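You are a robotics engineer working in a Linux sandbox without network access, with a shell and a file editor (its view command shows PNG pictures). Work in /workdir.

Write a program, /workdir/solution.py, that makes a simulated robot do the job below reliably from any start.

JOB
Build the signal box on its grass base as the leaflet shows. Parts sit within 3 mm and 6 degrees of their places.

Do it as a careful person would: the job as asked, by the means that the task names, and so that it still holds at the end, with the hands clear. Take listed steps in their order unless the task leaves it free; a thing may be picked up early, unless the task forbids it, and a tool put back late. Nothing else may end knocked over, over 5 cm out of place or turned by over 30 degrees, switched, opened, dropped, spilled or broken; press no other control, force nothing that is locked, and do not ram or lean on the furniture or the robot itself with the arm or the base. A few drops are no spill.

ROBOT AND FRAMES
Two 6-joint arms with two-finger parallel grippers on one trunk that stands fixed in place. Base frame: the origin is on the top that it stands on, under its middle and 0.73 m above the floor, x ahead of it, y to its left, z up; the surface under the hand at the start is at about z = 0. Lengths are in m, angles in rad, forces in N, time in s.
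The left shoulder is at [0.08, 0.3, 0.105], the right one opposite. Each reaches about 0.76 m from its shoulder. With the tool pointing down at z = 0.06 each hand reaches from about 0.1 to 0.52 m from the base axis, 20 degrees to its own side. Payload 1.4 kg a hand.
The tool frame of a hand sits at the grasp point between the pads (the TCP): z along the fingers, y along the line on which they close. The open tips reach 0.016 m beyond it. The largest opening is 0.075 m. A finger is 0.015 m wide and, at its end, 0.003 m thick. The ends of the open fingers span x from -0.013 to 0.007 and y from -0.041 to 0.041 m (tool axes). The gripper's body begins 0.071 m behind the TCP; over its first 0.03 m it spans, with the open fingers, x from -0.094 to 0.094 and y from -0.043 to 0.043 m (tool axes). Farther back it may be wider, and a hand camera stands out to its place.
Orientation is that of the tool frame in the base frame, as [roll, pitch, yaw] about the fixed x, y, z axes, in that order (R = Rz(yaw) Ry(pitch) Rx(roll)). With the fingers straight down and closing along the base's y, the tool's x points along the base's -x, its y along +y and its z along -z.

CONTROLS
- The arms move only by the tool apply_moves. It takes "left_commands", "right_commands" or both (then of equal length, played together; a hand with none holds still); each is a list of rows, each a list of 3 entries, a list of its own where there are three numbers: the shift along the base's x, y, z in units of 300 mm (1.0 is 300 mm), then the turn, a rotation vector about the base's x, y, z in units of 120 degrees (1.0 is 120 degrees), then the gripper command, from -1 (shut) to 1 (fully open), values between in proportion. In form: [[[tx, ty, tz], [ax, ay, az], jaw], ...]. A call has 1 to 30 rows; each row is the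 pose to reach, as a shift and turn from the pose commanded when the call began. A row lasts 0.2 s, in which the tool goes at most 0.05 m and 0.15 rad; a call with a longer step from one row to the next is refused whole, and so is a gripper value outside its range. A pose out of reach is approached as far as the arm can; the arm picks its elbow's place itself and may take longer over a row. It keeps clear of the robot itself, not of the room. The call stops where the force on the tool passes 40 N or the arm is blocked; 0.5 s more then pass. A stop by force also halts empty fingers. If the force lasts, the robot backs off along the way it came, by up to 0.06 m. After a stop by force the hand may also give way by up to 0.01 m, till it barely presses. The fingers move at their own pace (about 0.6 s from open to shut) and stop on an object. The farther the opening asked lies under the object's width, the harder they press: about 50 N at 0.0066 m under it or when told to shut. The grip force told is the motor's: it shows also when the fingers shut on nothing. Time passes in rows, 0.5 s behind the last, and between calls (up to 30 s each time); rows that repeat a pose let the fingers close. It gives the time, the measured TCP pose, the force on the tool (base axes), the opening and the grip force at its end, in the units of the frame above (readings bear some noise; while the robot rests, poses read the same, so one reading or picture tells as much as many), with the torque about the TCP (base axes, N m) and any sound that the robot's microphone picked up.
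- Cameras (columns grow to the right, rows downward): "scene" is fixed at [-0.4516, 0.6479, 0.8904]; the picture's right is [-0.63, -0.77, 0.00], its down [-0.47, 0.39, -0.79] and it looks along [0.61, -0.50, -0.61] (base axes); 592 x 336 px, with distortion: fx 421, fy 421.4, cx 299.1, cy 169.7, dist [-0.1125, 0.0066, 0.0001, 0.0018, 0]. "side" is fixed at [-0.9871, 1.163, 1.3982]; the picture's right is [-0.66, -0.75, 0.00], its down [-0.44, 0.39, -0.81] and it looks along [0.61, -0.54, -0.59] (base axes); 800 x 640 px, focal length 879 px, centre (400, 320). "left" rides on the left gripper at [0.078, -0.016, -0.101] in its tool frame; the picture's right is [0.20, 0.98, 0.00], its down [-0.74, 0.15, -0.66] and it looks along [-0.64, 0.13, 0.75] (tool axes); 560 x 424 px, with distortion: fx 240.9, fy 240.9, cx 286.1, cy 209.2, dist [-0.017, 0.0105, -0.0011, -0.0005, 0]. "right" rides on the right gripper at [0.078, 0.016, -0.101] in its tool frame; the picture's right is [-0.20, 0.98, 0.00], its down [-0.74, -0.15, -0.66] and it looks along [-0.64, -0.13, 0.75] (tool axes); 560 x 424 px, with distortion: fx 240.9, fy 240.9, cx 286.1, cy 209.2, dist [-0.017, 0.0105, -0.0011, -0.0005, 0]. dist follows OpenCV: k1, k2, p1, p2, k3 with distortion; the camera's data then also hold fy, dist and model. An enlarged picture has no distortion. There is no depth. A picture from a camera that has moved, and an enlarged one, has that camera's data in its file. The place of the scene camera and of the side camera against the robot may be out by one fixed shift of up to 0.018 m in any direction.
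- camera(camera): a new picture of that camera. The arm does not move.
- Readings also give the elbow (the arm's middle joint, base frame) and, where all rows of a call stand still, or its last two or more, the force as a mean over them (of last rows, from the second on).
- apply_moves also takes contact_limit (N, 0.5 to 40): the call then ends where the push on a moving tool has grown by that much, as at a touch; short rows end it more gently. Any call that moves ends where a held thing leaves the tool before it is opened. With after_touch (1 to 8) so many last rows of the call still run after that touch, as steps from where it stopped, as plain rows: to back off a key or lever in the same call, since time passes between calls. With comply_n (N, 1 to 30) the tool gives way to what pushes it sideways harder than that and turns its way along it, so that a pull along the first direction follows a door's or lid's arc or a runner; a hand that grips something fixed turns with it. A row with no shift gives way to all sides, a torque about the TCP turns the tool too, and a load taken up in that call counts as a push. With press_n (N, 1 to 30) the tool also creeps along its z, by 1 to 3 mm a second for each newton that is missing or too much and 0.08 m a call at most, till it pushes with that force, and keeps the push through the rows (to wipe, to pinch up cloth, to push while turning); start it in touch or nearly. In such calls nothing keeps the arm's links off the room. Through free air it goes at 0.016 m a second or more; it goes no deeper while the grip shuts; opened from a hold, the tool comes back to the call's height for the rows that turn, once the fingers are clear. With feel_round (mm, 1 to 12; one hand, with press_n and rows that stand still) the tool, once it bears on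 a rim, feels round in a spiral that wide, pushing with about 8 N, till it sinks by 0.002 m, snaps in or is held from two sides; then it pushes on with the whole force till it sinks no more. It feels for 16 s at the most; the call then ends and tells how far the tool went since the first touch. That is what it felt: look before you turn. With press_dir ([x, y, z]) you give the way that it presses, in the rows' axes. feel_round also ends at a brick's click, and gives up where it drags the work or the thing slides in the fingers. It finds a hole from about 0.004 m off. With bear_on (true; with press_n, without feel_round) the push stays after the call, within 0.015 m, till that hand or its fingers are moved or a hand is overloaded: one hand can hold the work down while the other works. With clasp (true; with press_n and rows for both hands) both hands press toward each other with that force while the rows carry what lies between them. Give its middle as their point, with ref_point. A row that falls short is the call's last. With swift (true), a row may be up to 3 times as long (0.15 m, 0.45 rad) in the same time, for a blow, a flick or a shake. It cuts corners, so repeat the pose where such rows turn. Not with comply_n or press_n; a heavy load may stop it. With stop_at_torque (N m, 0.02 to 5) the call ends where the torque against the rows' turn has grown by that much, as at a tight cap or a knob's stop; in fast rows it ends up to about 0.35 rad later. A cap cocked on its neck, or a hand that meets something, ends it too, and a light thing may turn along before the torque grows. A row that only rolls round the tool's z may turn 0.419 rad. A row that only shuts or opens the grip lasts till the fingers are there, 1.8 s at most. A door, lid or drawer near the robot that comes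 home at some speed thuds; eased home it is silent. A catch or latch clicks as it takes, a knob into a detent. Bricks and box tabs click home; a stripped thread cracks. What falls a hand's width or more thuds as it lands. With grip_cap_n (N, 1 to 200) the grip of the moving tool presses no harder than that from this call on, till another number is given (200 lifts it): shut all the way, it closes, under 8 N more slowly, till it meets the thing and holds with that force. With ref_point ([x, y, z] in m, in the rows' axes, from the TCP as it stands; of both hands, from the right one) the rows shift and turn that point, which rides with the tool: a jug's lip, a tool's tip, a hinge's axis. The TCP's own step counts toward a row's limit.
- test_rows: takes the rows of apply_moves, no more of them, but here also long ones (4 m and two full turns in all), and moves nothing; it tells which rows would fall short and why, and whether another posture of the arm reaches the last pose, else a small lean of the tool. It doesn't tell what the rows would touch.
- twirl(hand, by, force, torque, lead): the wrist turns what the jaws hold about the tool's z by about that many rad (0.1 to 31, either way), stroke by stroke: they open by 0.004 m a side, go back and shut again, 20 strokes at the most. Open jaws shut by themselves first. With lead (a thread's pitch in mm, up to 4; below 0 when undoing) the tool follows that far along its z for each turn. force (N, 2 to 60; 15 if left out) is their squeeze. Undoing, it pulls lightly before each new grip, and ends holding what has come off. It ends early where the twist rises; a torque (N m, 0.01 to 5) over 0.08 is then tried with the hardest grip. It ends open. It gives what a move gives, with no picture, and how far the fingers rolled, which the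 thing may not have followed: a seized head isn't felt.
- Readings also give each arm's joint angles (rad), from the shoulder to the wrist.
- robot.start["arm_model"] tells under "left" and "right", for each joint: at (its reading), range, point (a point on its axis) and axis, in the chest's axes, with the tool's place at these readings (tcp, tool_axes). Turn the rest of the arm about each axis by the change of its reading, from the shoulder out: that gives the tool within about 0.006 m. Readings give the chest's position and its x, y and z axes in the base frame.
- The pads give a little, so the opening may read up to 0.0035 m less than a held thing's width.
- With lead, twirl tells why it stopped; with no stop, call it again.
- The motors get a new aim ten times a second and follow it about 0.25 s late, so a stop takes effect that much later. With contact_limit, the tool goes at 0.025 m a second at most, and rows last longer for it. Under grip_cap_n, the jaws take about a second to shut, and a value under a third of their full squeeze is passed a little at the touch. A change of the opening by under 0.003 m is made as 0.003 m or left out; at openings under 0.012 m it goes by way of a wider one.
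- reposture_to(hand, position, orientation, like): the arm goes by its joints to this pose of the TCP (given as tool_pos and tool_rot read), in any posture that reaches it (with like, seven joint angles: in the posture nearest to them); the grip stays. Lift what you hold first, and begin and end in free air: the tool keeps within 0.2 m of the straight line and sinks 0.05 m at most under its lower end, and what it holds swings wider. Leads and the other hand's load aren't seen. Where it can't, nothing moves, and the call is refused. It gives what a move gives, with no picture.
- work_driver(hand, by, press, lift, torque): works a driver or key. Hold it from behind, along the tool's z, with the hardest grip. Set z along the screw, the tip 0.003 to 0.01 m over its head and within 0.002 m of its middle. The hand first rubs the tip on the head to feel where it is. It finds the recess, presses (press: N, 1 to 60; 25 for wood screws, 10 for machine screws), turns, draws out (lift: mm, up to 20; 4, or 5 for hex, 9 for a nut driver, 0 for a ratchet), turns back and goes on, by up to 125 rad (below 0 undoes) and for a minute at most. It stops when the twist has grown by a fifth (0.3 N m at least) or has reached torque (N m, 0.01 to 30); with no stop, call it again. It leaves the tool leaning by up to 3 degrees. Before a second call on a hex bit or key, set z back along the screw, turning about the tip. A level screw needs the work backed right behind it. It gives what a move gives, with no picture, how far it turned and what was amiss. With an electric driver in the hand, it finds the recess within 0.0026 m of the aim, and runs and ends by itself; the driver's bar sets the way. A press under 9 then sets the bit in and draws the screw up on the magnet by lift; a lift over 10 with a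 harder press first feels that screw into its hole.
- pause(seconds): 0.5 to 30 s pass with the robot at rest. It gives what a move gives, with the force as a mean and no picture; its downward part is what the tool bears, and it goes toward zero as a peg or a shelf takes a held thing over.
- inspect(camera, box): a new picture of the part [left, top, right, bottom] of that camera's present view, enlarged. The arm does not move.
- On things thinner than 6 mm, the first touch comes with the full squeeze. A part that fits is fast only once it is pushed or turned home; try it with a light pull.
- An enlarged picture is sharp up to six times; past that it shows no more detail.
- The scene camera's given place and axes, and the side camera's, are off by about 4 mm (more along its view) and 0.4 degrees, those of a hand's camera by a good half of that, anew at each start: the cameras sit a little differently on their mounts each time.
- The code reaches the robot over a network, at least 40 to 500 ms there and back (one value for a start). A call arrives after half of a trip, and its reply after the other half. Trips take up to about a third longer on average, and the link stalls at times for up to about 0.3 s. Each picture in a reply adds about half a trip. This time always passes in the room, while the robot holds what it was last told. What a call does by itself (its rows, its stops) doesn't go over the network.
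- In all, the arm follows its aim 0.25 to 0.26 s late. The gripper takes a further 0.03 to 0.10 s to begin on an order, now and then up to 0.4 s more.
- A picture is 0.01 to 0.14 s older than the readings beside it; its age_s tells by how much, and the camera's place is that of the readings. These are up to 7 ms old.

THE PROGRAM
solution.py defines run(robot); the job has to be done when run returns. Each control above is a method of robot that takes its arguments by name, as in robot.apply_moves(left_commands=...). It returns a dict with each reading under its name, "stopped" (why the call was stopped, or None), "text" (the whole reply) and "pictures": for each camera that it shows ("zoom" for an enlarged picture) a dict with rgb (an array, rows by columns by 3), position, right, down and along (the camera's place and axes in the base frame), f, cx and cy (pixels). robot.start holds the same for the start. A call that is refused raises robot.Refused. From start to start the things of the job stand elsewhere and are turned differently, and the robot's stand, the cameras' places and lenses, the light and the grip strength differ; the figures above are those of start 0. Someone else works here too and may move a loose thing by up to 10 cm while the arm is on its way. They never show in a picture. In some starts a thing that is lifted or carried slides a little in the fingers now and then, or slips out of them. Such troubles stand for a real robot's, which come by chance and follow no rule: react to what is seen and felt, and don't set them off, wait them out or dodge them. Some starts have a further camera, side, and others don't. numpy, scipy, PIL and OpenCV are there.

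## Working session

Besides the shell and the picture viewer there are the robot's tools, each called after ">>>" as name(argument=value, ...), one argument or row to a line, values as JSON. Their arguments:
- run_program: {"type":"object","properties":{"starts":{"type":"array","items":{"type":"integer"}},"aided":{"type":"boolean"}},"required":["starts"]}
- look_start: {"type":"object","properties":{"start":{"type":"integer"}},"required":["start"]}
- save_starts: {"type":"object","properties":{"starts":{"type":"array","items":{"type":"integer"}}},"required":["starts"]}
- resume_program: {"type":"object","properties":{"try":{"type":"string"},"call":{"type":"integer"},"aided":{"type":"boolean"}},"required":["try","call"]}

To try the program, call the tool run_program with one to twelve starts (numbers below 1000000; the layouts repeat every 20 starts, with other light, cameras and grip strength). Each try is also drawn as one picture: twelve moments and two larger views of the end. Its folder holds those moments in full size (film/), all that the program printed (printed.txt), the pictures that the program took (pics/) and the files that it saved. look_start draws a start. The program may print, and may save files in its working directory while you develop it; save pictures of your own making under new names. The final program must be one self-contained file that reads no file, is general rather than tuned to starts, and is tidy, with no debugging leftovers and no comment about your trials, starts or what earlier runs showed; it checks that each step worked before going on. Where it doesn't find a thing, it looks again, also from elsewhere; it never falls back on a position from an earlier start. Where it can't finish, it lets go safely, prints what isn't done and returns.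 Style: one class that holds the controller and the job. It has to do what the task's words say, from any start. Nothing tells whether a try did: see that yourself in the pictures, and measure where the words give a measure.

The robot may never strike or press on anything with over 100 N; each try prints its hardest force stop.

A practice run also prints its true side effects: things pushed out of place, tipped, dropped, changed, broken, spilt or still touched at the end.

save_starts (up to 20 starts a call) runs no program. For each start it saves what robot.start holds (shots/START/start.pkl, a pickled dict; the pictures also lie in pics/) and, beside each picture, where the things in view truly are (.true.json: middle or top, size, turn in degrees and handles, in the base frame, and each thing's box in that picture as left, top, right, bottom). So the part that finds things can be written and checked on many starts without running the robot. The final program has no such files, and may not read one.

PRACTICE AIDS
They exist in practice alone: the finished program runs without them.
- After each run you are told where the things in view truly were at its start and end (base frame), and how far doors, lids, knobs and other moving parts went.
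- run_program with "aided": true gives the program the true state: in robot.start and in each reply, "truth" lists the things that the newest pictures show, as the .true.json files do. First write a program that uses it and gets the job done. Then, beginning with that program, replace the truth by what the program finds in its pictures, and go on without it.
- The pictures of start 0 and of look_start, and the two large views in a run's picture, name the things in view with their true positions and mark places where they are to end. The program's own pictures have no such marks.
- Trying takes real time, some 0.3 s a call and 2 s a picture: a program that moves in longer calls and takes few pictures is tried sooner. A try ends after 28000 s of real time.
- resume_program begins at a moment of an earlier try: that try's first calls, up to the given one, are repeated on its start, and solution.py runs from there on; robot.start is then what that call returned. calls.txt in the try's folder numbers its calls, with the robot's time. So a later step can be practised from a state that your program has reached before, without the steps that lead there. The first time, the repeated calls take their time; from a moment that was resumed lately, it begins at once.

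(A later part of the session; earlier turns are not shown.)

```bash
cd /workdir; cat src/f_job.py | head -c 29000
```

```text
# ---------------------------------------------------------------- the job

BACK_WALL = 0.68              # how far ahead the arms may go at the most
SURE = 0.5                    # the share of a thing's edges that must fit for it to count as seen
STRADDLE = (0.014, 0.009, 0.006)    # how much wider than a part the fingers open to take it, as the room allows
RELEASE = (0.009, 0.006)            # the same, to let it go
WITHDRAWAL = pose(np.outer((0, 15, 35, 80), (0, 0, -MM)))    # a hand's way to and from a part that the other holds
BENCH = (-0.84, 0.32)         # how far the bench goes to each side of the wall board
BOARDS = {"wall board": ("window wall", "short wall", "floor", "levers"), "roof board": ("roof", "cabin", "stairs")}
ALIKE_ENDS = {"butt": 0, "cabin": 2, "roof": 2}    # parts that look nearly the same after a half turn, and its axis
SEARCH_ORDER = ("base", "roof", "cabin", "floor", "window wall", "long wall", "stairs", "door wall", "short wall",
                "levers", "chimney", "butt", "stove")


class Builder:
    """Builds the signal box. A step that goes wrong raises RuntimeError, and the part is tried afresh."""

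    def __init__(self, robot):
        self.robot, self.reading = robot, dict(robot.start)
        self.rng = np.random.default_rng(0)
        self.table = paint_table()
        self.kit = make_kit()
        self.things = {**self.kit, **make_furniture()}
        self.lost = set(self.things) - {"feet"}
        self.grasps = lru_cache(None)(lambda name: grasps_of(self.kit[name]))
        self.misses = dict.fromkeys(self.kit, 0)
        self.setbacks, self.width = 0, dict.fromkeys(HANDS, 0)
        self.q = {hand: joints_for(inv(SHOULDER[hand]) @ self.read(hand)) for hand in HANDS}
        self.jaw = dict.fromkeys(HANDS, WIDEST)
        self.errors = {hand: USUAL_ERRORS.copy() for hand in HANDS}
        self.lens = robot.start["pictures"]
        self.mount = {hand: inv(self.read(hand)) @ prepare(self.lens[hand]).told for hand in HANDS}
        self.pose = {**{EYE[hand]: self.mount[hand] for hand in HANDS}, **dict.fromkeys(self.things, np.eye(4))}
        self.parent = {**{EYE[hand]: hand for hand in HANDS}, **dict.fromkeys(self.things)}
        blocks = {**dict.fromkeys(HANDS, np.diag(ARM_DEVIATIONS ** 2)), **dict.fromkeys(EYE.values(), spread(1.5, 0.25)),
                  **dict.fromkeys(self.things, np.zeros((6, 6)))}
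        ends = np.cumsum([len(block) for block in blocks.values()])
        self.slot = {key: slice(end - len(blocks[key]), end) for key, end in zip(blocks, ends)}
        self.cov = block_diag(*blocks.values())
        self.views, self.failed, self.answers = [], [], {}
        self.ground, self.front, self.sides = 0.09, 0.5, (-0.41, 0.6)

    # ---- what is where: one Kalman filter over the arms' errors, the cameras' mounts and the things

    def read(self, hand):
        return pose(self.reading[hand + "_tool_pos"], Rotation.from_euler("xyz", self.reading[hand + "_tool_rot"]).as_rotvec())

    def known(self):
        return [name for name in self.things if not self.lost & {name, self.parent[name]}]

    def where(self, key):
        if key in HANDS:
            return true_links(key, self.q[key], self.errors[key])[-1]
        return np.eye(4) if key is None else self.where(self.parent[key]) @ self.pose[key]

    def locate(self, key):
        """The pose of a hand, camera or thing, and how it changes with the filter's state."""
        J = np.zeros((6, len(self.cov)))
        if key in HANDS:
            tools = true_links(key, self.q[key], self.errors[key] + 1e-5 * np.eye(25, 24, -1))[:, -1]
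            J[:, self.slot[key]] = (inv(tools[0]) @ tools[1:])[:, [0, 1, 2, 2, 0, 1], [3, 3, 3, 1, 2, 0]].T / 1e-5
        elif key is not None:
            J = adjoint(inv(self.pose[key])) @ self.locate(self.parent[key])[1]
            J[:, self.slot[key]] += np.eye(6)
        return self.where(key), J

    def relate(self, viewer, key):
        """Like locate, as seen from another hand, camera or thing."""
        (A, JA), (B, JB) = self.locate(viewer), self.locate(key)
        return inv(A) @ B, JB - adjoint(inv(B) @ A) @ JA

    def assume(self, name, T, covariance):
        slot = self.slot[name]
        self.pose[name], self.parent[name] = T, None
        self.lost.discard(name)
        self.cov[slot], self.cov[:, slot] = 0, 0
        self.cov[slot, slot] = covariance

    def attach(self, name, parent):
        """From now on the thing moves with that hand or thing, or with nothing."""
        change = np.eye(len(self.cov))
        self.pose[name], change[self.slot[name]] = self.relate(parent, name)
        self.parent[name], self.cov = parent, change @ self.cov @ change.T

    def loosen(self, name, covariance):
        self.cov[self.slot[name], self.slot[name]] += covariance

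    def doubt(self, name):
        """How a thing may have shifted unnoticed: in the fingers, in its seat or on the table."""
        if self.parent[name] in HANDS:
            return about(inv(self.pose[name]) @ at(z=8), spread((5, 0.3, 5), (0.7, 8, 0.7)))
        middle = pose(self.things[name].middle, twist_of(inv(self.where(name)))[3:])
        return about(middle, spread(1.5, 2) if self.parent[name] else spread((6, 6, 0.5), (0.5, 0.5, 5)))

    def correct(self, viewer, name, seen, information):
        """Takes in a measured pose of a thing, given with its information."""
        total = np.zeros(len(self.cov))
        for _ in range(2):
            T, H = self.relate(viewer, name)
            gain = self.cov @ H.T @ np.linalg.solve(np.eye(6) + information @ H @ self.cov @ H.T, information)
            step = gain @ (twist_of(inv(T) @ seen) + H @ total) - total
            total += step
            for hand in HANDS:
                self.errors[hand] += step[self.slot[hand]]
            for key in self.pose:
                self.pose[key] = self.pose[key] @ nudge(step[self.slot[key]])
        self.cov -= gain @ H @ self.cov
        self.cov = (self.cov + self.cov.T) / 2

    def posture(self, joints):
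        """Notes the arms' joint readings; a joint's play is forgotten as it turns."""
        for hand, q in joints.items():
            kept = np.exp(-np.maximum(np.abs(q - self.q[hand]) - 3e-4, 0) / 0.3)
            play = np.arange(len(self.cov))[self.slot[hand]][18:]
            self.errors[hand][18:] *= kept
            self.cov[play] *= kept[:, None]
            self.cov[:, play] *= kept
            self.cov[play, play] += (1 - kept ** 2) * PLAY ** 2
            self.q[hand] = q

    # ---- looking

    def snap(self, hand, window=None):
        """A picture from a hand's camera: all of it, or a window enlarged."""
        if window is None:
            view = prepare(self.robot.camera(camera=hand)["pictures"][hand])
        else:
            view = prepare(self.robot.inspect(camera=hand, box=[int(v) for v in window])["pictures"]["zoom"])
        self.posture({hand: joints_for(inv(SHOULDER[hand]) @ view.told @ inv(self.mount[hand]))})
        view.hand, view.table, view.q = hand, self.table, dict(self.q)
        view.grippers = {h: gripper(h, round(self.reading[h + "_opening"] / MM)) for h in HANDS}
        arms = np.concatenate([self.arm_balls(h, self.q[h])[:14 if h != hand else 9] for h in HANDS] + [MAST])
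        rays, mask = coarse_rays(view)
        view.arms = mask(blocked(carry(inv(self.where(EYE[hand])), arms[:, :3]), arms[:, 3], rays))
        return view

    def window(self, hand, points):
        """The part of a hand camera's picture that holds some points."""
        lens = self.lens[hand]
        size, seen = np.array(lens["rgb"].shape[1::-1]), carry(inv(self.where(EYE[hand])), points)
        px = np.clip(seen[:, :2] / np.maximum(seen[:, 2:], MM) * lens["f"] + (lens["cx"], lens["cy"]), 0, size)
        span = size * np.clip(((np.ptp(px, axis=0) + 24) / size).max(), 1 / 6, 0.75)
        corner = np.clip((px.min(0) + px.max(0) - span) / 2, 0, size - span)
        return *corner, *(corner + span)

    def scene(self, view, without=None):
        """All that is known, as the view's camera should see it."""
        camera = inv(self.where(EYE[view.hand]))
        return ([(self.things[name], camera @ self.where(name)) for name in self.known() if name != without]
                + [(view.grippers[hand], camera @ self.where(hand)) for hand in HANDS])

    def measure(self, view, name):
        """Fits a known thing to a view and learns from it. True if it is there, False if not, None if the view can't tell."""
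        thing, eye, others = self.things[name], EYE[view.hand], self.scene(view, name)
        T, H = self.relate(eye, name)
        noise = about(pose(thing.middle, twist_of(inv(T))[3:]),
                      spread((0.25, 0.25, 0.3 + 0.1 * norm(T[:3, 3]) / norm(thing.half)), 0.15))
        prior = H @ self.cov @ H.T + noise
        due = outline(view, [(thing, T)] + others, [1.3, 3], 300).contrast.sum()
        if due < 16:
            return None
        fit = align(view, [(thing, T)] + others, prior, self.rng)
        if not fit or fit.quality < 0.65:
            wider = align(view, [(thing, T)] + others, prior + self.doubt(name), self.rng)
            fit = wider if wider and wider.quality > (fit.quality + 0.12 if fit else 0) else fit
        if not fit or fit.quality < SURE:
            return False if due > 40 and (not fit or fit.quality < 0.3) else None
        information = np.linalg.solve(np.eye(6) + 0.3 * fit.information @ noise, 0.3 * fit.information)
        miss = twist_of(inv(T) @ fit.pose)
        if miss @ np.linalg.solve(np.eye(6) + information @ H @ self.cov @ H.T, information) @ miss > 25:
            self.loosen(name, self.doubt(name))
        self.correct(eye, name, fit.pose, information)
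        return True

    def observe(self, hand, points=None):
        """Takes a picture, of all or round some points, and measures the parts in it. Returns those that it shows."""
        view = self.snap(hand, None if points is None else self.window(hand, points))
        shown = []
        for name in filter(self.kit.__contains__, self.known()):
            there = self.measure(view, name)
            if there is not None:
                self.misses[name] = 0 if there else self.misses[name] + 1
            if there:
                shown.append(name)
        return shown

    def recall(self, view):
        """Notes, from all that has been learnt since, where a kept view was taken and what stood round it."""
        self.posture(view.q)
        view.camera = self.where(EYE[view.hand])
        view.around = self.scene(view)

    def likeness(self, name, T, views, most, lean):
        """Refines a guess at a part's pose in the views that show it best. Returns the share of its edges that fit, and the pose."""
        thing = self.things[name]
        riders = [(self.things[rider], self.pose[rider]) for rider in self.kit if self.parent[rider] == name]

        def scene(view):
            return [(shape, inv(view.camera) @ T @ P) for shape, P in [(thing, np.eye(4))] + riders] + view.around

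        middle = pose(thing.middle, twist_of(inv(T))[3:])
        prior, slack = about(middle, spread(3, (lean, lean, 6))), about(middle, spread(2, 2.5 if name == "base" else 0.7))
        counts = np.array([outline(view, scene(view), [1.3, 3], 2000).contrast.sum() for view in views])
        fitting, due = 0, 20
        for i in np.argsort(-counts)[:min(most, (counts >= 12).sum())]:
            fit = align(views[i], scene(views[i]), prior + slack, self.rng)
            weights = np.where(fit.edge.contrast, 1, 0.5) if fit else np.ones(counts[i])
            fitting, due = fitting + (weights @ fit.fits if fit else 0), due + weights.sum()
            if fit and fit.quality > 0.4:
                information = np.linalg.solve(np.eye(6) + fit.information @ slack, fit.information)
                prior = inv(inv(prior) + information)
                T = T @ nudge(prior @ information @ twist_of(inv(T) @ views[i].camera @ fit.pose))
        return fitting / due, T

    def fits_in(self, name, T):
        """Whether a part could be at a pose without being inside another."""
        points = carry(T, self.things[name].skin.points[:200])
        return all((nearness(self.things[other].solid, carry(inv(self.where(other)), points)) < MM).mean() < 0.35
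                   for other in self.known() if other in self.kit)

    def search(self, name, views, fallen):
        """How well a part fits the views at best, on any side and anywhere, and its pose there. One that has fallen may lean or lie on others."""
        thing = self.things[name]
        ways = [(0.13, 0), (0.13, 0.5)] if fallen else [(0.018, 0)]
        found = [self.likeness(name, T, views, 2, 0.5 + 12 * lean) for rest in thing.rests for highest, lean in ways
                 for T in [T for T in guesses(thing, rest, views, self.rng, highest, lean) if self.fits_in(name, T)][:4]]
        found = [T for _, T in sorted(found, key=lambda entry: -entry[0])[:2]]
        found += [T @ turn for T in found[:1 + (not fallen)] for turn in thing.half_turns[2 * (not fallen):]
                  if apart(thing, turn, thing.twins).min() > MM]
        found += [self.where(name), self.seats(name)[0]] if fallen else []
        found = [self.likeness(name, T, views, 6, 0.5 + 2 * fallen) for T in found]
        return max([entry for entry in found if self.fits_in(name, entry[1])], key=lambda entry: entry[0], default=(0, None))

    def adopt(self, name, T, views, fallen=False):
        """Takes a pose for a part's and refines it, and the arms' errors with it, in the views."""
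        thing, lean = self.things[name], 3 if fallen else 0.7
        if name == "base":
            T = level_poses(np.r_[T[:2, 3], 0, np.arctan2(T[1, 0], T[0, 0])])
        doubt = spread((30, 30, 0.3), (0.1, 0.1, 10)) if name == "base" else spread(4, (lean, lean, 0.2 / norm(thing.half)))
        self.assume(name, T, about(pose(thing.middle, twist_of(inv(T))[3:]), doubt))
        self.misses[name] = 0
        for view in views:
            self.posture(view.q)
            self.measure(view, name)
        self.take({})

    def uncover(self, fallen=False):
        """Works out what in the kept views isn't known yet; what has fallen may lie on the other parts."""
        for view in self.views:
            self.recall(view)
            bearers = [self.things[name] for name in (self.kit if fallen else ())] + [self.things["wall board"]]
            bearing = [any(shape is bearer for bearer in bearers) for shape, _ in view.around]
            account(view, *([entry for entry, bears in zip(view.around, bearing) if bears == side] for side in (False, True)), self.sides)
        self.take({})

    def find(self, names, least, fallen=False):
        """Searches the kept views for those of some parts that are lost. Returns the likely places of any that aren't found."""
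        hints, news = [], True
        for name in sorted(self.lost & set(names), key=SEARCH_ORDER.index):
            if news:
                self.uncover(fallen)
            likeness, T = self.search(name, self.views, fallen)
            news = likeness > least
            if news:
                self.adopt(name, T, self.views, fallen)
            elif likeness > 0.25:
                hints.append(carry(T, self.things[name].middle[None])[0])
        return hints

    def blind_spot(self, tried):
        """The middle of the area of the bench that the kept views show worst, apart from those tried."""
        points = self.rng.uniform((0.08, self.sides[0] + 0.06, 0.015), (FRONT - 0.03, self.sides[1] - 0.06, 0.015), (1500, 3))
        seen = 1.0 * (norm(points[:, None, :2] - np.reshape(tried, (-1, 3))[:, :2]) < 0.1).sum(1)
        for name in self.known():
            seen += 9 * (nearness(self.things[name].solid, carry(inv(self.where(name)), points)) < 4 * MM)
        for view in self.views:
            px = pixels(view, carry(inv(view.camera), points))
            seen += coverage(view.camera, points)[0] * within(view, px) * view.free[pixel_index(view, px)]
        return points[np.argmax((norm(points[:, None] - points) < 0.07) @ np.exp(-1.5 * seen))]

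    def seek(self, names, hints, fallen=False):
        """Looks for parts till all are found: closely where they seem to be, and where the bench hasn't been seen."""
        tried = []
        for attempt in range(10):
            if not self.lost & set(names):
                return
            fresh = [hint for hint in hints if (norm(np.reshape(tried, (-1, 3)) - hint) < 0.03).sum() < 2]
            for middle in fresh:
                self.study(middle, 0.04)
            tried += fresh
            for _ in range(2 * bool(attempt or not fresh)):
                tried.append(self.blind_spot(tried))
                self.study(tried[-1], 0.07)
            hints = self.find(names, max(0.6 - 0.025 * attempt, 0.45), fallen)
        if self.lost & set(names):
            raise RuntimeError("can't find the " + ", ".join(self.lost & set(names)))

    def study(self, middle, half):
        """Looks at a place from two sides, with the nearer hand, or rather with one that is free."""
        hand = "left" if middle[1] > 0.03 + 0.2 * (bool(self.load("left")) - bool(self.load("right"))) else "right"
        self.park(OTHER[hand])
        for _ in range(2):
            self.scout(hand, middle, (half, half))
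        self.uncover()

    def tell_ends(self, name):
        """Finds out, by close looks from all round, which way round a part is whose ends are nearly alike."""
        thing, self.views = self.things[name], []
        for _ in range(3):
            self.study(carry(self.where(name), thing.middle[None])[0], max(thing.half[0], 0.02))
        self.lost.add(name)
        self.uncover()
        turn = thing.half_turns[ALIKE_ENDS[name]]
        (first, A), (second, B) = (self.likeness(name, self.where(name) @ way, self.views, 6, 2) for way in (np.eye(4), turn))
        votes = np.concatenate([paintwork(view, thing, A, A @ turn) for view in self.views] + [np.zeros(50)])
        self.adopt(name, A if first + 0.1 * votes.mean() > second else B, self.views, fallen=True)

    def find_panel(self, name, near):
        self.lost.add(name)
        self.uncover()
        self.assume(name, panel_near(self.things[name], near, self.views, self.rng), 0)

    def survey(self):
        """Looks over the bench, tunes both arms on the base, and finds the leaflet, the parts and their boards."""
        self.lost = set(self.things) - {"feet"}
        for hand in HANDS:
            self.park(hand)
        for hand in HANDS:
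            side = np.sign(SHOULDER[hand][1, 3])
            for middle, half in [((0.3, 0), (0.1, 0.12))] * 2 + [((0.3, 0.23 * side), (0.21, 0.32))] * 5 + [((0.54, 0.2 * side), (0.04, 0.2))]:
                self.scout(hand, middle, half)
            self.park(hand)
        self.discover()

    def discover(self):
        self.uncover()
        self.views.sort(key=lambda view: -(view.free & (self.table[view.cells.ravel(), PAINT["grass"]] > 1)).sum() / view.f ** 2)
        for view in self.views[:6]:
            likeness, T = self.search("base", [view], False)
            if likeness > SURE:
                self.adopt("base", T, self.views)
                break
        self.find_panel("leaflet", (0.52, self.where("base")[1, 3]))
        self.lost.add("base")
        self.find(self.kit, 0.6)
        for board, names in BOARDS.items():
            self.seek(names, self.find(names, 0.6))
            self.find_panel(board, np.mean([self.where(name)[:3, 3] for name in names], 0))
            self.sides = self.where("wall board")[1, 3] + np.array(BENCH)
        self.seek(self.kit, self.find(self.kit, 0.6))
        for name in ALIKE_ENDS:
            if name != "butt" or self.where(name)[2, 2] < 0.5:
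                self.tell_ends(name)
        self.ground, self.front = 0, BACK_WALL

    def refind(self, name):
        """Looks anew for a part that isn't where it was, with the arms kept above it."""
        last, fallen = self.where(name), name != "base"
        tallest = max(carry(self.where(n), self.things[n].box)[:, 2].max() for n in self.kit if name in (n, self.parent[n]))
        self.attach(name, None)
        self.lost.add(name)
        self.views, self.ground = [], min(tallest, 0.11)
        for _ in range(2):
            self.study(last[:3, 3], 0.11)
        self.seek([name], self.find([name], 0.6, fallen), fallen)
        if name in ALIKE_ENDS:
            self.tell_ends(name)
        self.ground = 0
        if fallen and self.seated(name):
            self.attach(name, "base")

    # ---- moving

    def solve(self, hand, tools):
        """The joint readings at which the tool truly has these poses."""
        errors = self.errors[hand]
        q = joints_for(inv(SHOULDER[hand] @ nudge(errors[:6])) @ tools)
        return q - bend(q - errors[6:12], errors)

    def load(self, hand):
        return next((name for name in self.known() if self.parent[name] == hand), None)

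    def arm_balls(self, hand, q):
        return balls(true_links(hand, q, self.errors[hand]))

    def room(self, hand, q, opening=None, others=None, without=None, daring=0):
        """The clearance of an arm, and of what it holds, at several joint readings; daring brings the hand nearer to the robot itself."""
        frames = true_links(hand, q, self.errors[hand])
        tools, spheres, load = frames[:, -1], balls(frames), self.load(hand)
        movers = [(gripper(hand, round((opening or self.reading[hand + "_opening"]) / MM)), tools)]
        if load and load != without:
            movers.append((self.things[load].solid, tools @ self.pose[load]))
        middles, radii = spheres[:, 4:14, :3], spheres[0, 4:14, 3]
        others = self.arm_balls(OTHER[hand], self.q[OTHER[hand]]) if others is None else others
        gaps = [ball_gap(spheres[:, 2:], np.r_[others, MAST]) - 0.01, ball_gap(spheres[:, 14:17], spheres[:, 2:6]) + 0.01,
                norm(carry(tools, CAMERA_BODY[hand]) - spheres[:, 2:6, :3]).min(1) - 0.064 + daring, outreach(q) - 0.04]
        for points, radius in [(middles, radii)] + [(carry(poses, shape.corners.reshape(-1, 3) if shape is not movers[0][0] else shape.probes), 0)
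                                                    for shape, poses in movers]:
            x, y, z = np.moveaxis(points, -1, 0)
            fences = [z - self.ground, 0.9 * (np.minimum(self.front + 0.4 * z, BACK_WALL) - x), y - self.sides[0] - 0.03, self.sides[1] + 0.15 - y]
            gaps.append((np.min(fences, 0) - radius).min(1))
        for name in self.known():
            if name not in (load, without):
                solid, T = self.things[name].solid, self.where(name)
                gaps += [gap(shape, poses, solid, T) + daring * (name == "feet") for shape, poses in movers]
                gaps.append((nearness(solid, carry(inv(T), middles)) - radii).min(1))
        return np.min(gaps, 0)

    def take(self, reply):
        self.reading.update(reply)
        self.posture({hand: joints_for(inv(SHOULDER[hand]) @ self.read(hand)) for hand in HANDS})

    def rows(self, hand, start, poses):
        return {hand + "_commands": [[((T[:3, 3] - start[:3, 3]) / 0.3).tolist(), (twist_of(T @ inv(start))[3:] / (120 * DEG)).tolist(),
                                      2 * self.jaw[hand] / WIDEST - 1] for T in poses]}

    def admitted(self, hand, q, opening):
        """Asks the robot, once, whether it would keep clear of itself at a joint reading; it judges by the fingers as they stand."""
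        key = hand, *q.round(3)
        if key not in self.answers:
            if self.jaw[hand] != opening:
                self.set_jaw(hand, opening)
            way = SHOULDER[hand] @ links(np.linspace(self.q[hand], q, 7)[1:])[:, -1]
            self.answers[key] = "no clear posture" not in self.robot.test_rows(**self.rows(hand, self.read(hand), way))["text"]
        return self.answers[key]

    def play(self, hand, poses, **options):
        """Runs through tool poses as they are read; True if a touch that was felt for has ended it.
        Each call starts from the pose reached, which makes up for the soft joints."""
        for first in range(0, len(poses), 30):
            start = poses[first - 1] if first else self.read(hand)
            self.take(self.robot.apply_moves(**self.rows(hand, start, poses[first:first + 30]), **options))
            for holder in filter(self.load, HANDS):
                if self.jaw[holder] == 0 and not self.holds(holder):
                    raise RuntimeError(f"the {self.load(holder)} has slipped out of the fingers")
            if self.reading["stopped"] and not options:
                raise RuntimeError(f"the {hand} arm was stopped: {self.reading['stopped']}")
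            if self.reading["stopped"]:
                return True
        return False

    def follow(self, hand, path, pace, **options):
        """Runs along joint readings, easing in and out, at no more than the given way in each row."""
        tools = links(path)[:, -1]
        turns = Rotation.from_matrix(tools[1:, :3, :3] @ tools[:-1, :3, :3].transpose(0, 2, 1)).magnitude()
        way = np.r_[0, np.cumsum(np.maximum(norm(np.diff(tools[:, :3, 3], axis=0)) / pace, turns / 0.13) + 1e-9)]
        share = np.linspace(0, 1, int(1.5 * way[-1]) + 2)[1:]
        q = np.stack([np.interp(way[-1] * share ** 2 * (3 - 2 * share), way, angles) for angles in path.T], 1)
        return self.play(hand, SHOULDER[hand] @ links(np.r_[q, q[-1:], q[-1:]])[:, -1], **options)

    def travel(self, hand, goal):
        """Goes by the joints to a posture, over or round whatever is in the way: detours are tried, and the best is bettered."""
        ends = np.array([self.q[hand], goal])
        clear, least, best = self.room(hand, ends), np.inf, None
        for attempt in range(500):
            if attempt < 10 or attempt % 3 == 0:
                stops = ends + self.rng.normal(size=(2, 6)) * min(attempt / 150, 0.6) + np.array([0, -1, 0, 0.5, 0, 0]) * (attempt % 10) / 16
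            else:
                stops = best + self.rng.normal(size=(2, 6)) * self.rng.choice((0.04, 0.1, 0.25))
            corners = [ends[0], *np.clip(stops, LIMITS[0] + 0.03, LIMITS[1] - 0.03), goal]
            path = np.concatenate([np.linspace(a, b, 2 + int(norm((b - a) * (3, 3, 2, 2, 1, 1)) / 0.15)) for a, b in zip(corners, corners[1:])])
            tips = links(path)[:, -1, :3, 3]
            easing = 1 / (1 + (attempt / 250) ** 2)
            needed = np.minimum(0.004 + 0.016 * easing, (clear + 0.15 * easing * norm(tips[:, None] - tips[[0, -1]])).min(1))
            lack = needed - 0.002 - self.room(hand, path)
            if lack.max() < 0:
                return self.follow(hand, path, 0.025 if self.load(hand) else 0.04)
            if (cost := norm(np.maximum(lack, 0)) + 5e-5 * len(path)) < least:
                least, best = cost, stops
        raise RuntimeError(f"the {hand} arm has no free way")

    def vantages(self, hand, points, near, far):
        """Joint readings at which the hand's camera looks at some of these points, and its poses there."""
        count = 6000
        turns = Rotation.from_euler("ZYZ", self.rng.uniform((0, 105, 0), (360, 175, 360), (count, 3)), degrees=True)
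        cameras = (pose(self.rng.choice(points, count), turns.as_rotvec())
                   @ pose(np.outer(self.rng.uniform(near, far, count), (0, 0, -1)), self.rng.uniform((-0.45, -0.35, 0), (-0.25, 0.35, 0), (count, 3))))
        q = self.solve(hand, cameras @ inv(self.pose[EYE[hand]]))
        good = np.flatnonzero(leeway(q) > 0.08)[:400]
        return q[good], cameras[good]

    def scout(self, hand, middle, half):
        """Takes pictures that show as much of an area as can be from a new side, and keeps them for searching."""
        points = middle[:2] + self.rng.uniform(-1, 1, (200, 2)) * half
        points = np.c_[np.clip(points, (0.06, self.sides[0] - 0.1), (FRONT, self.sides[1])), np.full(200, 0.02)]
        q, cameras = self.vantages(hand, points, 0.2, 0.38)
        shown, sights = coverage(cameras, points)
        shown *= nearness(self.things["feet"], points + np.array([-0.02, 0.03, 0.07, 0.12])[:, None, None, None] * sights).min(0) > 0
        novelty = np.ones(shown.shape)
        for view in self.views:
            shown_before, sights_before = coverage(view.told, points)
            novelty *= np.sqrt(1 - shown_before * np.maximum(0.4, 1 - norm(sights - sights_before)) + 1e-3)
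        merit = (shown * novelty).sum(1) * np.interp(self.room(hand, q), (0.003, 0.025), (0, 1)) ** 6
        if merit.any():
            self.travel(hand, q[merit.argmax()])
            windows = [self.window(hand, points)] if max(half) < 0.07 else [(0, 0, 300, 225), (260, 0, 560, 225)]
            self.views += [self.snap(hand, window) for window in windows]

    def reach(self, hand, *targets, pace=0.01, **options):
        """Goes straight through true tool poses."""
        stops = [self.where(hand
```

```bash
cd /workdir; tail -c +28900 src/f_job.py | head -c 29500
```

```text
01, **options):
        """Goes straight through true tool poses."""
        stops = [self.where(hand), *targets]
        path = self.solve(hand, np.concatenate([a @ nudge(np.linspace(0, 1, 8)[:, None] * twist_of(inv(a) @ b)) for a, b in zip(stops, stops[1:])]))
        if leeway(path[-1]) < -0.02:
            raise RuntimeError(f"a pose is out of the {hand} arm's reach")
        return self.follow(hand, path, pace, **options)

    def stray(self, hand, target):
        """How far the fingertips, or the corners of what they hold, are to the side of where a tool pose has them."""
        load = self.load(hand)
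        points = carry(self.pose[load], self.things[load].box) if load else np.array([(0, y, 0.016) for y in both(0.02)])
        misses = carry(self.where(hand), points) - carry(target, points)
        return norm(misses * (1, 1, 0.25)).max()

    def settle(self, hand, target, tolerance):
        """Comes down to a true tool pose, again if it is missed: the joints' friction then acts alike each time."""
        for attempt in range(4):
            self.reach(hand, raised(target, self.ceiling(hand, target, 0.012)), target, pace=0.004)
            if self.stray(hand, target) < tolerance * (1 + attempt / 3):
                return

    def ceiling(self, hand, tool, height):
        """How much of a height the tool can rise from a pose."""
        heights = np.linspace(0, height, 11)
        return heights[np.cumprod(leeway(self.solve(hand, raised(tool, heights))) > 0).sum() - 1] if leeway(self.solve(hand, tool)) > 0 else 0

    def rise(self, hand, height):
        tool = self.where(hand)
        height = self.ceiling(hand, tool, height)
        self.reach(hand, raised(tool, np.clip(0.055 - tool[2, 3], 0, min(height, 0.02))), off_foot(raised(tool, height)), pace=0.007)

    def park(self, hand, coming=()):
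        """Draws an arm back, out of the other's way, also at joint readings that this is about to have."""
        side, other = np.sign(SHOULDER[hand][1, 3]), OTHER[hand]
        rests = np.array([(swing * side, *bends, 1.3, 0, 0) for bends in ((-0.45, 1.6), (-0.7, 1.5)) for swing in (0.1, -0.1, 0.5, 0.9)])
        room = self.room(hand, rests, others=self.arm_balls(other, np.array([self.q[other], *coming])).reshape(-1, 4))
        rest = rests[np.argmax(np.minimum(room, 0.025))]
        if np.abs(self.q[hand] - rest).max() > 0.1:
            self.travel(hand, rest)

    def set_jaw(self, hand, opening):
        self.jaw[hand] = float(np.clip(opening, 0, WIDEST))
        self.play(hand, [self.read(hand)] * 3)

    # ---- planning

    def seats(self, name):
        thing = self.things[name]
        return self.where(thing.on) @ thing.place @ thing.twins

    def drift(self, name, T):
        """How far a part at a pose is to the side of its place on the base."""
        place, middle = np.eye(4), np.r_[self.kit[name].middle, 1]
        while name != "base":
            place, name = self.kit[name].place @ place, self.kit[name].on
        return ((T - self.where("base") @ place) @ middle)[:3] * (1, 1, 0)

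    def aim(self, name, plan):
        """Where a plan puts its part down; in a seat, the play is used to make up for the drift of the parts below."""
        if plan.spot is not None:
            return plan.spot
        seat = self.seats(name)[plan.goal]
        return pose(-0.5 * MM * np.tanh(self.drift(name, seat) / MM)) @ seat

    def spots(self, name):
        """Free places on the table or on a board at which a part can be set down to be taken anew."""
        thing, count = self.things[name], 1500
        up, rests = self.where(name)[2, :3], [] if name.endswith("wall") else [np.eye(4)]
        if len(thing.rests) > 1 and (up[2] < 0.9 or not rests):
            rests.append(max((thing.rests[1:, None] @ thing.twins).reshape(-1, 4, 4), key=lambda rest: rest[2, :3] @ up))
        rests = np.array([raised(rest, -carry(rest, thing.solid.probes)[:, 2].min()) for rest in rests])
        poses = level_poses(self.rng.uniform((0.15, -0.4, 0, -np.pi), (0.47, 0.4, 0, np.pi), (count, 4))) @ self.rng.choice(rests, count)
        on = {board: (np.abs(carry(inv(self.where(board)) @ poses, thing.box)[..., :2]) < self.things[board].half[:2] - 0.015).all((1, 2))
              for board in ("wall board", "roof board")}
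        poses = raised(poses, 8 * MM * (on["wall board"] | on["roof board"]))
        free = ~cramped(poses)
        for other in set(self.known()) - {name}:
            free &= gap(thing.solid, raised(poses, 0.015 * on.get(other, 0)), self.things[other].solid, self.where(other)) > 0.012
        return poses[free][:120]

    def strain(self, hand, tools, lift):
        """A quick cost of tool poses that are reached from above: their lean, and the joints' nearness to their limits."""
        flat = tools.reshape(-1, 4, 4)
        cost = np.full(len(flat), np.inf)
        i = np.flatnonzero(flat[:, 2, 2] < 0.02)
        slack = np.minimum(leeway(self.solve(hand, flat[i])), leeway(self.solve(hand, raised(flat[i], lift))))
        i, slack = i[slack > 0.03], slack[slack > 0.03]
        above = (flat[i, 2, :3] @ gripper(hand, 30).probes.T).min(1) + flat[i, 2, 3] > 1.5 * MM
        cost[i] = np.where(above, (np.arccos(-flat[i, 2, 2].clip(-1)) / 0.6) ** 2 + (np.maximum(0.25 - slack, 0) / 0.15) ** 2, np.inf)
        return cost.reshape(tools.shape[:-2])

    def tightness(self, hand, tool, width, gaps, lift, without):
        """The cost of too little room at a tool pose and above it, and the opening that leaves the most."""
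        q, options = self.solve(hand, raised(tool, np.array([0, 0.25, 0.5, 1]) * lift)), []
        least = -2 * MM if self.load(hand) else max(0.8 - 0.5 * self.setbacks, -1) * MM
        close = cramped(at(x=-20) @ tool) and not self.load(hand)
        daring = 0.01 * (close and cramped(tool) and self.setbacks > 0)
        for extra in gaps[-1:] if daring else gaps:
            room = self.room(hand, q, width + extra, MAST, without, daring).min()
            cost = sum((max(0, 4 * MM - clearance) / (2 * MM)) ** 2 for clearance in (room, extra / 2))
            options.append((cost if room > least else np.inf, width + extra))
            if not least - (extra - gaps[-1]) / 2 < room < 4 * MM:
                break
        cost, opening = min(options)
        barred = close and cost < np.inf and not all(self.admitted(hand, angles, opening) for angles in q[[0, 2, 3]])
        return np.inf if barred else cost, opening

    def headroom(self, name, T):
        """How far a part is lifted from a pose, or starts above it."""
        near_seat = apart(self.things[name], T, self.seats(name)).min() < 0.06
        return 0.02 + self.things[name].entry if near_seat else 0.022 if cramped(T) else 0.04

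    def qualms(self, hand, tools):
        """The cost of tool poses that are like those at which the hand has failed to take a part."""
        return sum(4 * np.exp(-((tools - tool)[:, :3] ** 2 * (4, 4, 4, 1e4)).sum((1, 2))) for by, tool in self.failed if by == hand)

    def takings(self, name, source):
        """A part's grasps, widths, costs and skews. After a setback others come first; near a foot, narrow ones shifted away from it."""
        tools, widths, costs = self.grasps(name)
        varied = cramped(source) and self.setbacks > 0
        shifts, skews = np.random.default_rng(self.setbacks).uniform((3 * MM, -0.35), (5 * MM, 0.35), (len(costs), 2)).T * varied
        costs = costs + self.rng.exponential(0.4 * self.setbacks + 1e-3, len(costs)) + (skews / 0.3) ** 2 + varied * widths / MM
        return tools @ pose(np.outer(shifts * np.sign((source @ tools)[:, 0, 0]), (1, 0, 0))), widths, costs, skews

    def transfer(self, name, source, goals, extra=0):
        """The best hand, grasp and goal for one move of a part; with no source, it is held already."""
        if source is None:
            hands, tools, widths = [self.parent[name]], inv(self.pose[name])[None], [self.width[self.parent[name]]]
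            costs = skews = np.zeros(1)
        else:
            hands, (tools, widths, costs, skews) = HANDS, self.takings(name, source)
            starts = source @ tools @ askew(skews)
        lift, options = self.headroom(name, goals[0]), []
        for hand in hands:
            picks = costs if source is None else costs + self.strain(hand, starts, self.headroom(name, source)) + self.qualms(hand, starts)
            usable = np.flatnonzero(picks < np.inf)
            totals = picks[usable, None] + self.strain(hand, goals @ tools[usable, None], lift) + extra
            for g, row in zip(usable, totals):
                options += [(row[goal], hand, g, goal) for goal in np.argsort(row)[:4 if source is not None else 40] if row[goal] < np.inf]
        best, at_source = SimpleNamespace(cost=np.inf), {}
        for cost, hand, g, goal in sorted(options)[:2500]:
            if cost > best.cost - 0.2:
                break
            if (hand, g) not in at_source:
                at_source[hand, g] = (0, None) if source is None else self.tightness(
                    hand, starts[g], widths[g], STRADDLE, self.headroom(name, source), None)
            picking, straddle = at_source[hand, g]
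            if cost + picking < best.cost:
                putting, release = self.tightness(hand, goals[goal] @ tools[g], widths[g], RELEASE, lift, name)
                if cost + picking + putting < best.cost:
                    best = SimpleNamespace(cost=cost + picking + putting, hand=hand, grasp=tools[g], skew=skews[g], width=widths[g],
                                           straddle=straddle, release=release, goal=goal, spot=None, meeting=None)
        return best

    def plan(self, name):
        """The next move on the best way to a part's seat: straight there, to a spot where it is taken anew, or to the other hand."""
        source = None if self.parent[name] in HANDS else self.where(name)
        best = self.transfer(name, source, self.seats(name))
        if best.cost > (15 if source is None else 9):
            best = self.stopover(name, source, best)
        if best.cost > 50:
            best = min(best, self.passing(name), key=lambda option: option.cost)
        if best.cost == np.inf:
            raise RuntimeError(f"no way to take the {name} to its place")
        return best

    def stopover(self, name, source, best):
        """Betters a plan by one that sets the part down first. Likely spots are tried first, then any; even a poor one is a fresh start."""
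        spots, (tools, _, costs) = self.spots(name), self.grasps(name)
        onward = np.full(len(spots), 15.0)
        for hand in HANDS:
            seating = costs + self.strain(hand, self.seats(name) @ tools[:, None], self.headroom(name, self.seats(name)[0])).min(1)
            usable = np.argsort(seating + 6 * spots[:, 2, :3] @ tools[:, :3, 2].T)[:, :300]
            onward = np.minimum(onward, (seating[usable] + self.strain(hand, spots[:, None] @ tools[usable], 0.04)).min(1))
        for attempt in range(30):
            some = self.rng.permutation(len(spots))[:max(len(spots) // (attempt + 1), 6)]
            first = self.transfer(name, source, spots[some], onward[some])
            if first.cost < best.cost:
                spot = some[first.goal]
                first.spot = spots[spot]
                first.cost += self.imagine(name, first.spot, spots[spots[:, 2, 2] > 0.5]) - onward[spot] + 2
                onward[spot] = np.inf
                best = min(best, first, key=lambda option: option.cost)
            if not 1.5 * (attempt + 1) < best.cost < np.inf:
                break
        return best

    def imagine(self, name, T, uprights):
        """About what it would cost to seat a part from another pose; if it lies there, it may be stood on an upright spot first."""
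        now = self.pose[name], self.parent[name]
        self.pose[name], self.parent[name] = T, None
        cost = self.transfer(name, T, self.seats(name)).cost
        if cost > 20 and T[2, 2] < 0.5 and len(uprights):
            cost = min(cost, self.transfer(name, T, uprights).cost + 10)
        self.pose[name], self.parent[name] = now
        return min(cost, 100)

    def choices(self, name, hand, poses, gaps, without):
        """A mixed choice of the grasps in which a hand can have a part at one of some poses."""
        (tools, widths, costs), lift, found = self.grasps(name), self.headroom(name, poses[0]), []
        strains = self.strain(hand, poses @ tools[:, None], lift)
        goals = (strains + self.rng.exponential(5, strains.shape)).argmin(1)
        costs = costs + strains[np.arange(len(goals)), goals]
        for g in np.argsort(costs + self.rng.exponential(8, len(costs)))[:min(80, np.isfinite(costs).sum())]:
            tight, opening = self.tightness(hand, poses[goals[g]] @ tools[g], widths[g], gaps, lift, without)
            found.append(SimpleNamespace(cost=costs[g] + tight, hand=hand, grasp=tools[g], skew=0, width=widths[g], straddle=opening, meeting=None))
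        return found

    def passing(self, name):
        """The next move of the best way to a part's seat on which one hand passes it to the other."""
        holder, pairs = self.parent[name], []
        for giver in [holder] if holder in HANDS else HANDS:
            firsts = ([SimpleNamespace(cost=0, hand=giver, grasp=inv(self.pose[name]), width=self.width[giver])] if holder in HANDS
                      else self.choices(name, giver, self.where(name)[None], STRADDLE, None))
            seconds = self.choices(name, OTHER[giver], self.seats(name), RELEASE, name)
            pairs += [(first, second) for first in firsts for second in seconds if first.cost + second.cost < np.inf]
        for first, second in sorted(pairs, key=lambda pair: pair[0].cost + pair[1].cost):
            shapes = [gripper(grip.hand, round((grip.width + STRADDLE[0]) / MM), 4 * MM) for grip in (first, second)]
            if (gap(shapes[0], first.grasp @ WITHDRAWAL, shapes[1], second.grasp).min() > (3 if holder in HANDS else 6) * MM
                    < gap(shapes[1], second.grasp @ WITHDRAWAL, shapes[0], first.grasp).min()):
                second.meeting = self.meeting(first, second)
                if second.meeting is not None:
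                    plan = second if holder in HANDS else first
                    plan.cost = first.cost + second.cost + 40
                    return plan
        return SimpleNamespace(cost=np.inf)

    def meeting(self, *grips):
        """A pose in free air at which both hands can hold a part in their grasps, if there is one."""
        poses = pose(self.rng.uniform((0.22, -0.2, 0.15), (0.45, 0.2, 0.3), (8000, 3)), Rotation.random(8000, self.rng).as_rotvec())
        q = {grip.hand: self.solve(grip.hand, poses[:, None] @ grip.grasp @ WITHDRAWAL[[0, -1]]) for grip in grips}
        ease = np.minimum(*(leeway(q[hand]).min(1) for hand in HANDS))
        for i in np.argsort(-ease)[:min(25, (ease > 0.1).sum())]:
            if all(self.room(hand, q[hand][i], others=self.arm_balls(OTHER[hand], q[OTHER[hand]][i, 0])[:14]).min() > 0.01 for hand in HANDS):
                return poses[i]
        return None

    def station(self, hand, name, goal):
        """Takes the other hand's camera to where it best sees the held part go in."""
        watcher, thing = OTHER[hand], self.things[name]
        tools = raised(goal @ inv(self.pose[name]), np.array([0, thing.entry, self.headroom(name, goal)]))
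        worker = self.arm_balls(hand, np.r_[self.solve(hand, tools), [self.q[hand]]])
        points = carry(raised(goal, np.array([0, thing.entry])), self.rng.choice(thing.edge.points, 40)).reshape(-1, 3)
        q, cameras = self.vantages(watcher, points, 0.16, 0.45)
        free = np.flatnonzero(self.room(watcher, q, others=worker.reshape(-1, 4)) > 0.03)[:60]
        scene = [(self.things[n].solid, self.where(n)) for n in self.known() if n != name] + [(gripper(hand, round(self.width[hand] / MM)), tools[1])]
        own = (tools[1] @ self.pose[EYE[hand]])[:3, 3] - points.mean(0)
        merits = []
        for camera in cameras[free]:
            seen, sight = carry(inv(camera), points), camera[:3, 3] - points.mean(0)
            depth = cast([(shape, inv(camera) @ T) for shape, T in scene], seen[:, :2] / seen[:, 2:])[0]
            shown = (depth > seen[:, 2] - 2 * MM) & (coverage(camera, points)[0] > 0) & ~blocked(carry(inv(camera), worker[1, :14, :3]), worker[1, :14, 3], seen[:, :2] / seen[:, 2:])
            merits.append(shown.mean() * (0.3 + norm(np.cross(own, sight)) / norm(own) / norm(sight)) / norm(sight) ** 0.5)
        if merits:
            self.travel(watcher, q[free[np.argmax(merits)]])

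    # ---- handling

    def surroundings(self, name, poses, margin):
        thing = self.things[name]
        return carry(np.array(poses), thing.box + np.sign(thing.box - thing.middle) * margin).reshape(-1, 3)

    def check(self, hand, name, needed=True):
        """Measures a part in an enlarged picture, and gives it up as lost if it isn't there."""
        misses = self.misses[name]
        shown = name in self.observe(hand, self.surroundings(name, [self.where(name)], 0.008))
        if self.misses[name] > misses or misses and needed and not shown:
            raise RuntimeError(f"the {name} is not where it was")

    def approach(self, hand, tool, lift, name):
        """Goes to well above a tool pose and makes sure that a part there, and the loose ones round it, haven't been moved."""
        self.travel(hand, self.solve(hand, raised(off_foot(tool), self.ceiling(hand, off_foot(tool), max(lift, 0.07)))))
        self.observe(hand)
        self.check(hand, name)
        for other in self.known():
            if self.misses.get(other) and self.parent[other] is None:
                self.check(hand, other, needed=False)

    def holds(self, hand):
        return max(self.width[hand] - 4 * MM, 0.5 * MM) < self.reading[hand + "_opening"] < self.width[hand] + 2 * MM

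    def grip(self, name, plan):
        """Shuts the fingers on a part, if they have come to where they can take it."""
        self.width[plan.hand] = plan.width
        if self.stray(plan.hand, self.where(name) @ plan.grasp @ askew(plan.skew)) > 5 * MM:
            raise RuntimeError(f"the fingers can't get to the {name}")
        self.set_jaw(plan.hand, 0)
        if not self.holds(plan.hand):
            raise RuntimeError(f"the fingers missed the {name}")
        self.attach(name, plan.hand)
        self.pose[name] = askew(plan.skew) @ self.pose[name]
        self.loosen(name, about(inv(self.pose[name]), spread(1, 1.5 + 12 * abs(plan.skew))))

    def pick(self, name, plan):
        hand, lift = plan.hand, self.headroom(name, self.where(name))
        flat = np.ptp(carry(self.where(name), self.things[name].box)[:, 2]) < 9 * MM

        def tool(height=0):
            return raised(self.where(name) @ plan.grasp @ askew(plan.skew), height)

        self.failed.append((hand, tool()))
        self.park(OTHER[hand], [self.solve(hand, tool())])
        self.jaw[hand] = min(WIDEST, plan.width + 0.04)
        self.approach(hand, tool(), lift, name)
        self.set_jaw(hand, plan.straddle)
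        self.settle(hand, tool(0.6 * lift), 1.2 * MM)
        self.check(hand, name)
        for height in (5 * MM, -3 * MM * flat):
            touched = self.reach(hand, tool(height), pace=0.005, contact_limit=8)
            if self.where(hand)[2, 3] > tool(2 * MM if touched else max(height, 0) + 4 * MM)[2, 3]:
                raise RuntimeError(f"the fingers were held up on their way down to the {name}")
        self.grip(name, plan)
        self.rise(hand, max(lift, 0.04))
        self.failed.clear()

    def hand_over(self, name, plan):
        taker, giver = plan.hand, OTHER[plan.hand]
        offering = self.solve(giver, plan.meeting @ inv(self.pose[name]))
        self.park(taker, [offering])
        self.travel(giver, offering)
        self.jaw[taker] = min(WIDEST, plan.width + STRADDLE[0])
        self.travel(taker, self.solve(taker, self.where(name) @ plan.grasp @ WITHDRAWAL[-1]))
        self.loosen(name, 0.04 * self.doubt(name))
        for way in WITHDRAWAL[[2, 1, 0]]:
            self.watch(giver, name, self.where(name))
            if self.reach(taker, self.where(name) @ plan.grasp @ way, pace=0.005, contact_limit=10):
                raise RuntimeError(f"the fingers met something on their way to the {name}")
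        self.grip(name, plan)
        self.set_jaw(giver, self.width[giver] + STRADDLE[0])
        self.reach(giver, self.where(giver) @ WITHDRAWAL[-1], pace=0.007)

    def watch(self, hand, name, goal):
        """Measures the held part and what is round its goal, with both hands' cameras."""
        points = self.surroundings(name, [self.where(name), goal], 0.015)
        shown = [self.observe(eye, points) for eye in (OTHER[hand], hand)]
        if self.misses["base"] and "base" not in map(self.parent.get, sum(shown, [])):
            raise RuntimeError("the base is not where it was")
        return shown

    def slid(self, name, plan):
        """Whether the held part sits so differently in the fingers that the room found for them no longer holds."""
        knuckle = np.array([0, 0, -0.05, 1])
        return norm((inv(self.pose[name]) - plan.grasp) @ knuckle) > 6 * MM

    def above(self, name, goal):
        """How high the highest corner of a part is above where it should be."""
        corners = self.things[name].box
        return (carry(self.where(name), corners) - carry(goal, corners))[:, 2].max()

    def lower(self, hand, name, goal, force):
        """Lets the held part straight down till it bears on something."""
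        while (height := self.above(name, goal)) > -2 * MM:
            if self.reach(hand, raised(goal, max(height - 0.015, -3 * MM)) @ inv(self.pose[name]), pace=0.002, contact_limit=force) or height < 0.012:
                return

    def feel(self, hand):
        """Feels round for the hole with a held part that bears on its rim."""
        self.play(hand, [self.read(hand)] * 2, press_n=5, press_dir=[0, 0, -1], feel_round=3)

    def put(self, name, plan):
        hand, thing = plan.hand, self.things[name]
        entry = thing.entry if plan.spot is None else 0

        def goal(height=0):
            return raised(self.aim(name, plan), height)

        self.park(OTHER[hand], [self.solve(hand, goal() @ inv(self.pose[name]))])
        self.loosen(name, 0.04 * self.doubt(name))
        self.approach(hand, goal() @ inv(self.pose[name]), self.headroom(name, goal()), "base")
        self.station(hand, name, goal())
        self.watch(hand, name, goal())
        if self.slid(name, plan):
            return
        for attempt in range(6):
            inside = self.above(name, goal()) < entry - 8 * MM
            if not inside:
                self.settle(hand, goal(entry + 4 * MM) @ inv(self.pose[name]), MM)
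                self.watch(hand, name, goal())
                if self.slid(name, plan):
                    return self.rise(hand, 0.04)
                if self.stray(hand, goal(entry + 4 * MM) @ inv(self.pose[name])) > (0.7 * MM if entry else 2 * MM):
                    self.settle(hand, goal(entry + 4 * MM) @ inv(self.pose[name]), 0.6 * MM)
            self.lower(hand, name, goal(), 10 if inside else 5)
            if entry and self.above(name, goal()) > max(entry - 3 * MM, 2.5 * MM):
                self.feel(hand)
                self.lower(hand, name, goal(), 5)
            self.watch(hand, name, goal())
            centred = not entry or attempt > 2 or norm(self.drift(name, self.where(name))) < 1.7 * MM
            if centred and self.above(name, goal()) < (2.2 if entry else 4.5 + 1.5 * attempt) * MM:
                break
        else:
            raise RuntimeError(f"the {name} doesn't go in")
        self.set_jaw(hand, plan.release)
        self.attach(name, "base" if plan.spot is None else None)
        self.loosen(name, about(pose(thing.middle), spread(0.7, 1)))
        self.rise(hand, self.headroom(name, goal()))
        self.watch(hand, name, goal())

    def seated(self, name):
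        if name not in self.known() or self.parent[name] in HANDS:
            return False
        miss = [twist_of(inv(seat) @ self.where(name)) for seat in self.seats(name)]
        return any(norm(m[:3]) < 2.5 * MM and norm(m[3:5 if self.things[name].round else 6]) < 4.5 * DEG for m in miss)

    def advance(self, name):
        """Takes the next step toward seating a part: finding what is missing comes first."""
        astray = [n for n in self.kit if n in self.lost or self.setbacks and self.misses[n] and self.parent[n] is None]
        if self.lost & set(BOARDS):
            self.survey()
        elif astray:
            self.refind(astray[0])
        elif self.parent[name] not in HANDS:
            self.pick(name, self.plan(name))
        else:
            plan = self.plan(name)
            (self.put if plan.meeting is None else self.hand_over)(name, plan)

    def recover(self):
        """Gets the hands clear after a setback."""
        for hand in HANDS:
            name = self.load(hand)
            if name and not self.holds(hand):
                self.attach(name, None)
                self.misses[name] = 1
            if not self.load(hand) and self.jaw[hand] == 0:
                self.set_jaw(hand, self.reading[hand + "_opening"] + RELEASE[0])
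            if self.where(hand)[2, 3] < 0.15:
                self.rise(hand, 0.06)

    def fit(self, name):
        """Seats a part, and recovers from each setback on the way."""
        trouble, self.setbacks = None, 0
        for _ in range(50):
            try:
                if trouble:
                    self.recover()
                elif self.seated(name):
                    return
                else:
                    self.advance(name)
                trouble = None
            except (RuntimeError, self.robot.Refused) as setback:
                trouble = setback
                self.setbacks += 1
                if self.setbacks > 12:
                    raise
        raise RuntimeError(f"the {name} doesn't stay in its place")

    def let_go(self, hand):
        """Sets down what a hand still holds: on a free spot if there is a way, else gently where it is."""
        with suppress(RuntimeError, self.robot.Refused):
            spots = self.spots(name := self.load(hand))
            plan = self.transfer(name, None, spots)
            if plan.cost < np.inf:
                plan.spot = spots[plan.goal]
                self.put(name, plan)
        if name := self.load(hand):
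            with suppress(RuntimeError, self.robot.Refused):
                self.reach(hand, raised(self.where(hand), -self.where(hand)[2, 3]), pace=0.005, contact_limit=5)
            self.attach(name, None)
            self.set_jaw(hand, self.width[hand] + RELEASE[0])
            self.rise(hand, 0.06)

    def build(self):
        undone = list(self.kit)[1:]
        try:
            while undone:
                self.fit(undone[0])
                undone.pop(0)
        except (RuntimeError, self.robot.Refused) as trouble:
            print(f"Not done ({trouble}). Not in place: {', '.join(undone)}.")
        for hand in HANDS:
            with suppress(RuntimeError, self.robot.Refused):
                self.recover()
            with suppress(RuntimeError, self.robot.Refused):
                if self.load(hand):
                    self.let_go(hand)
                self.park(hand)
```

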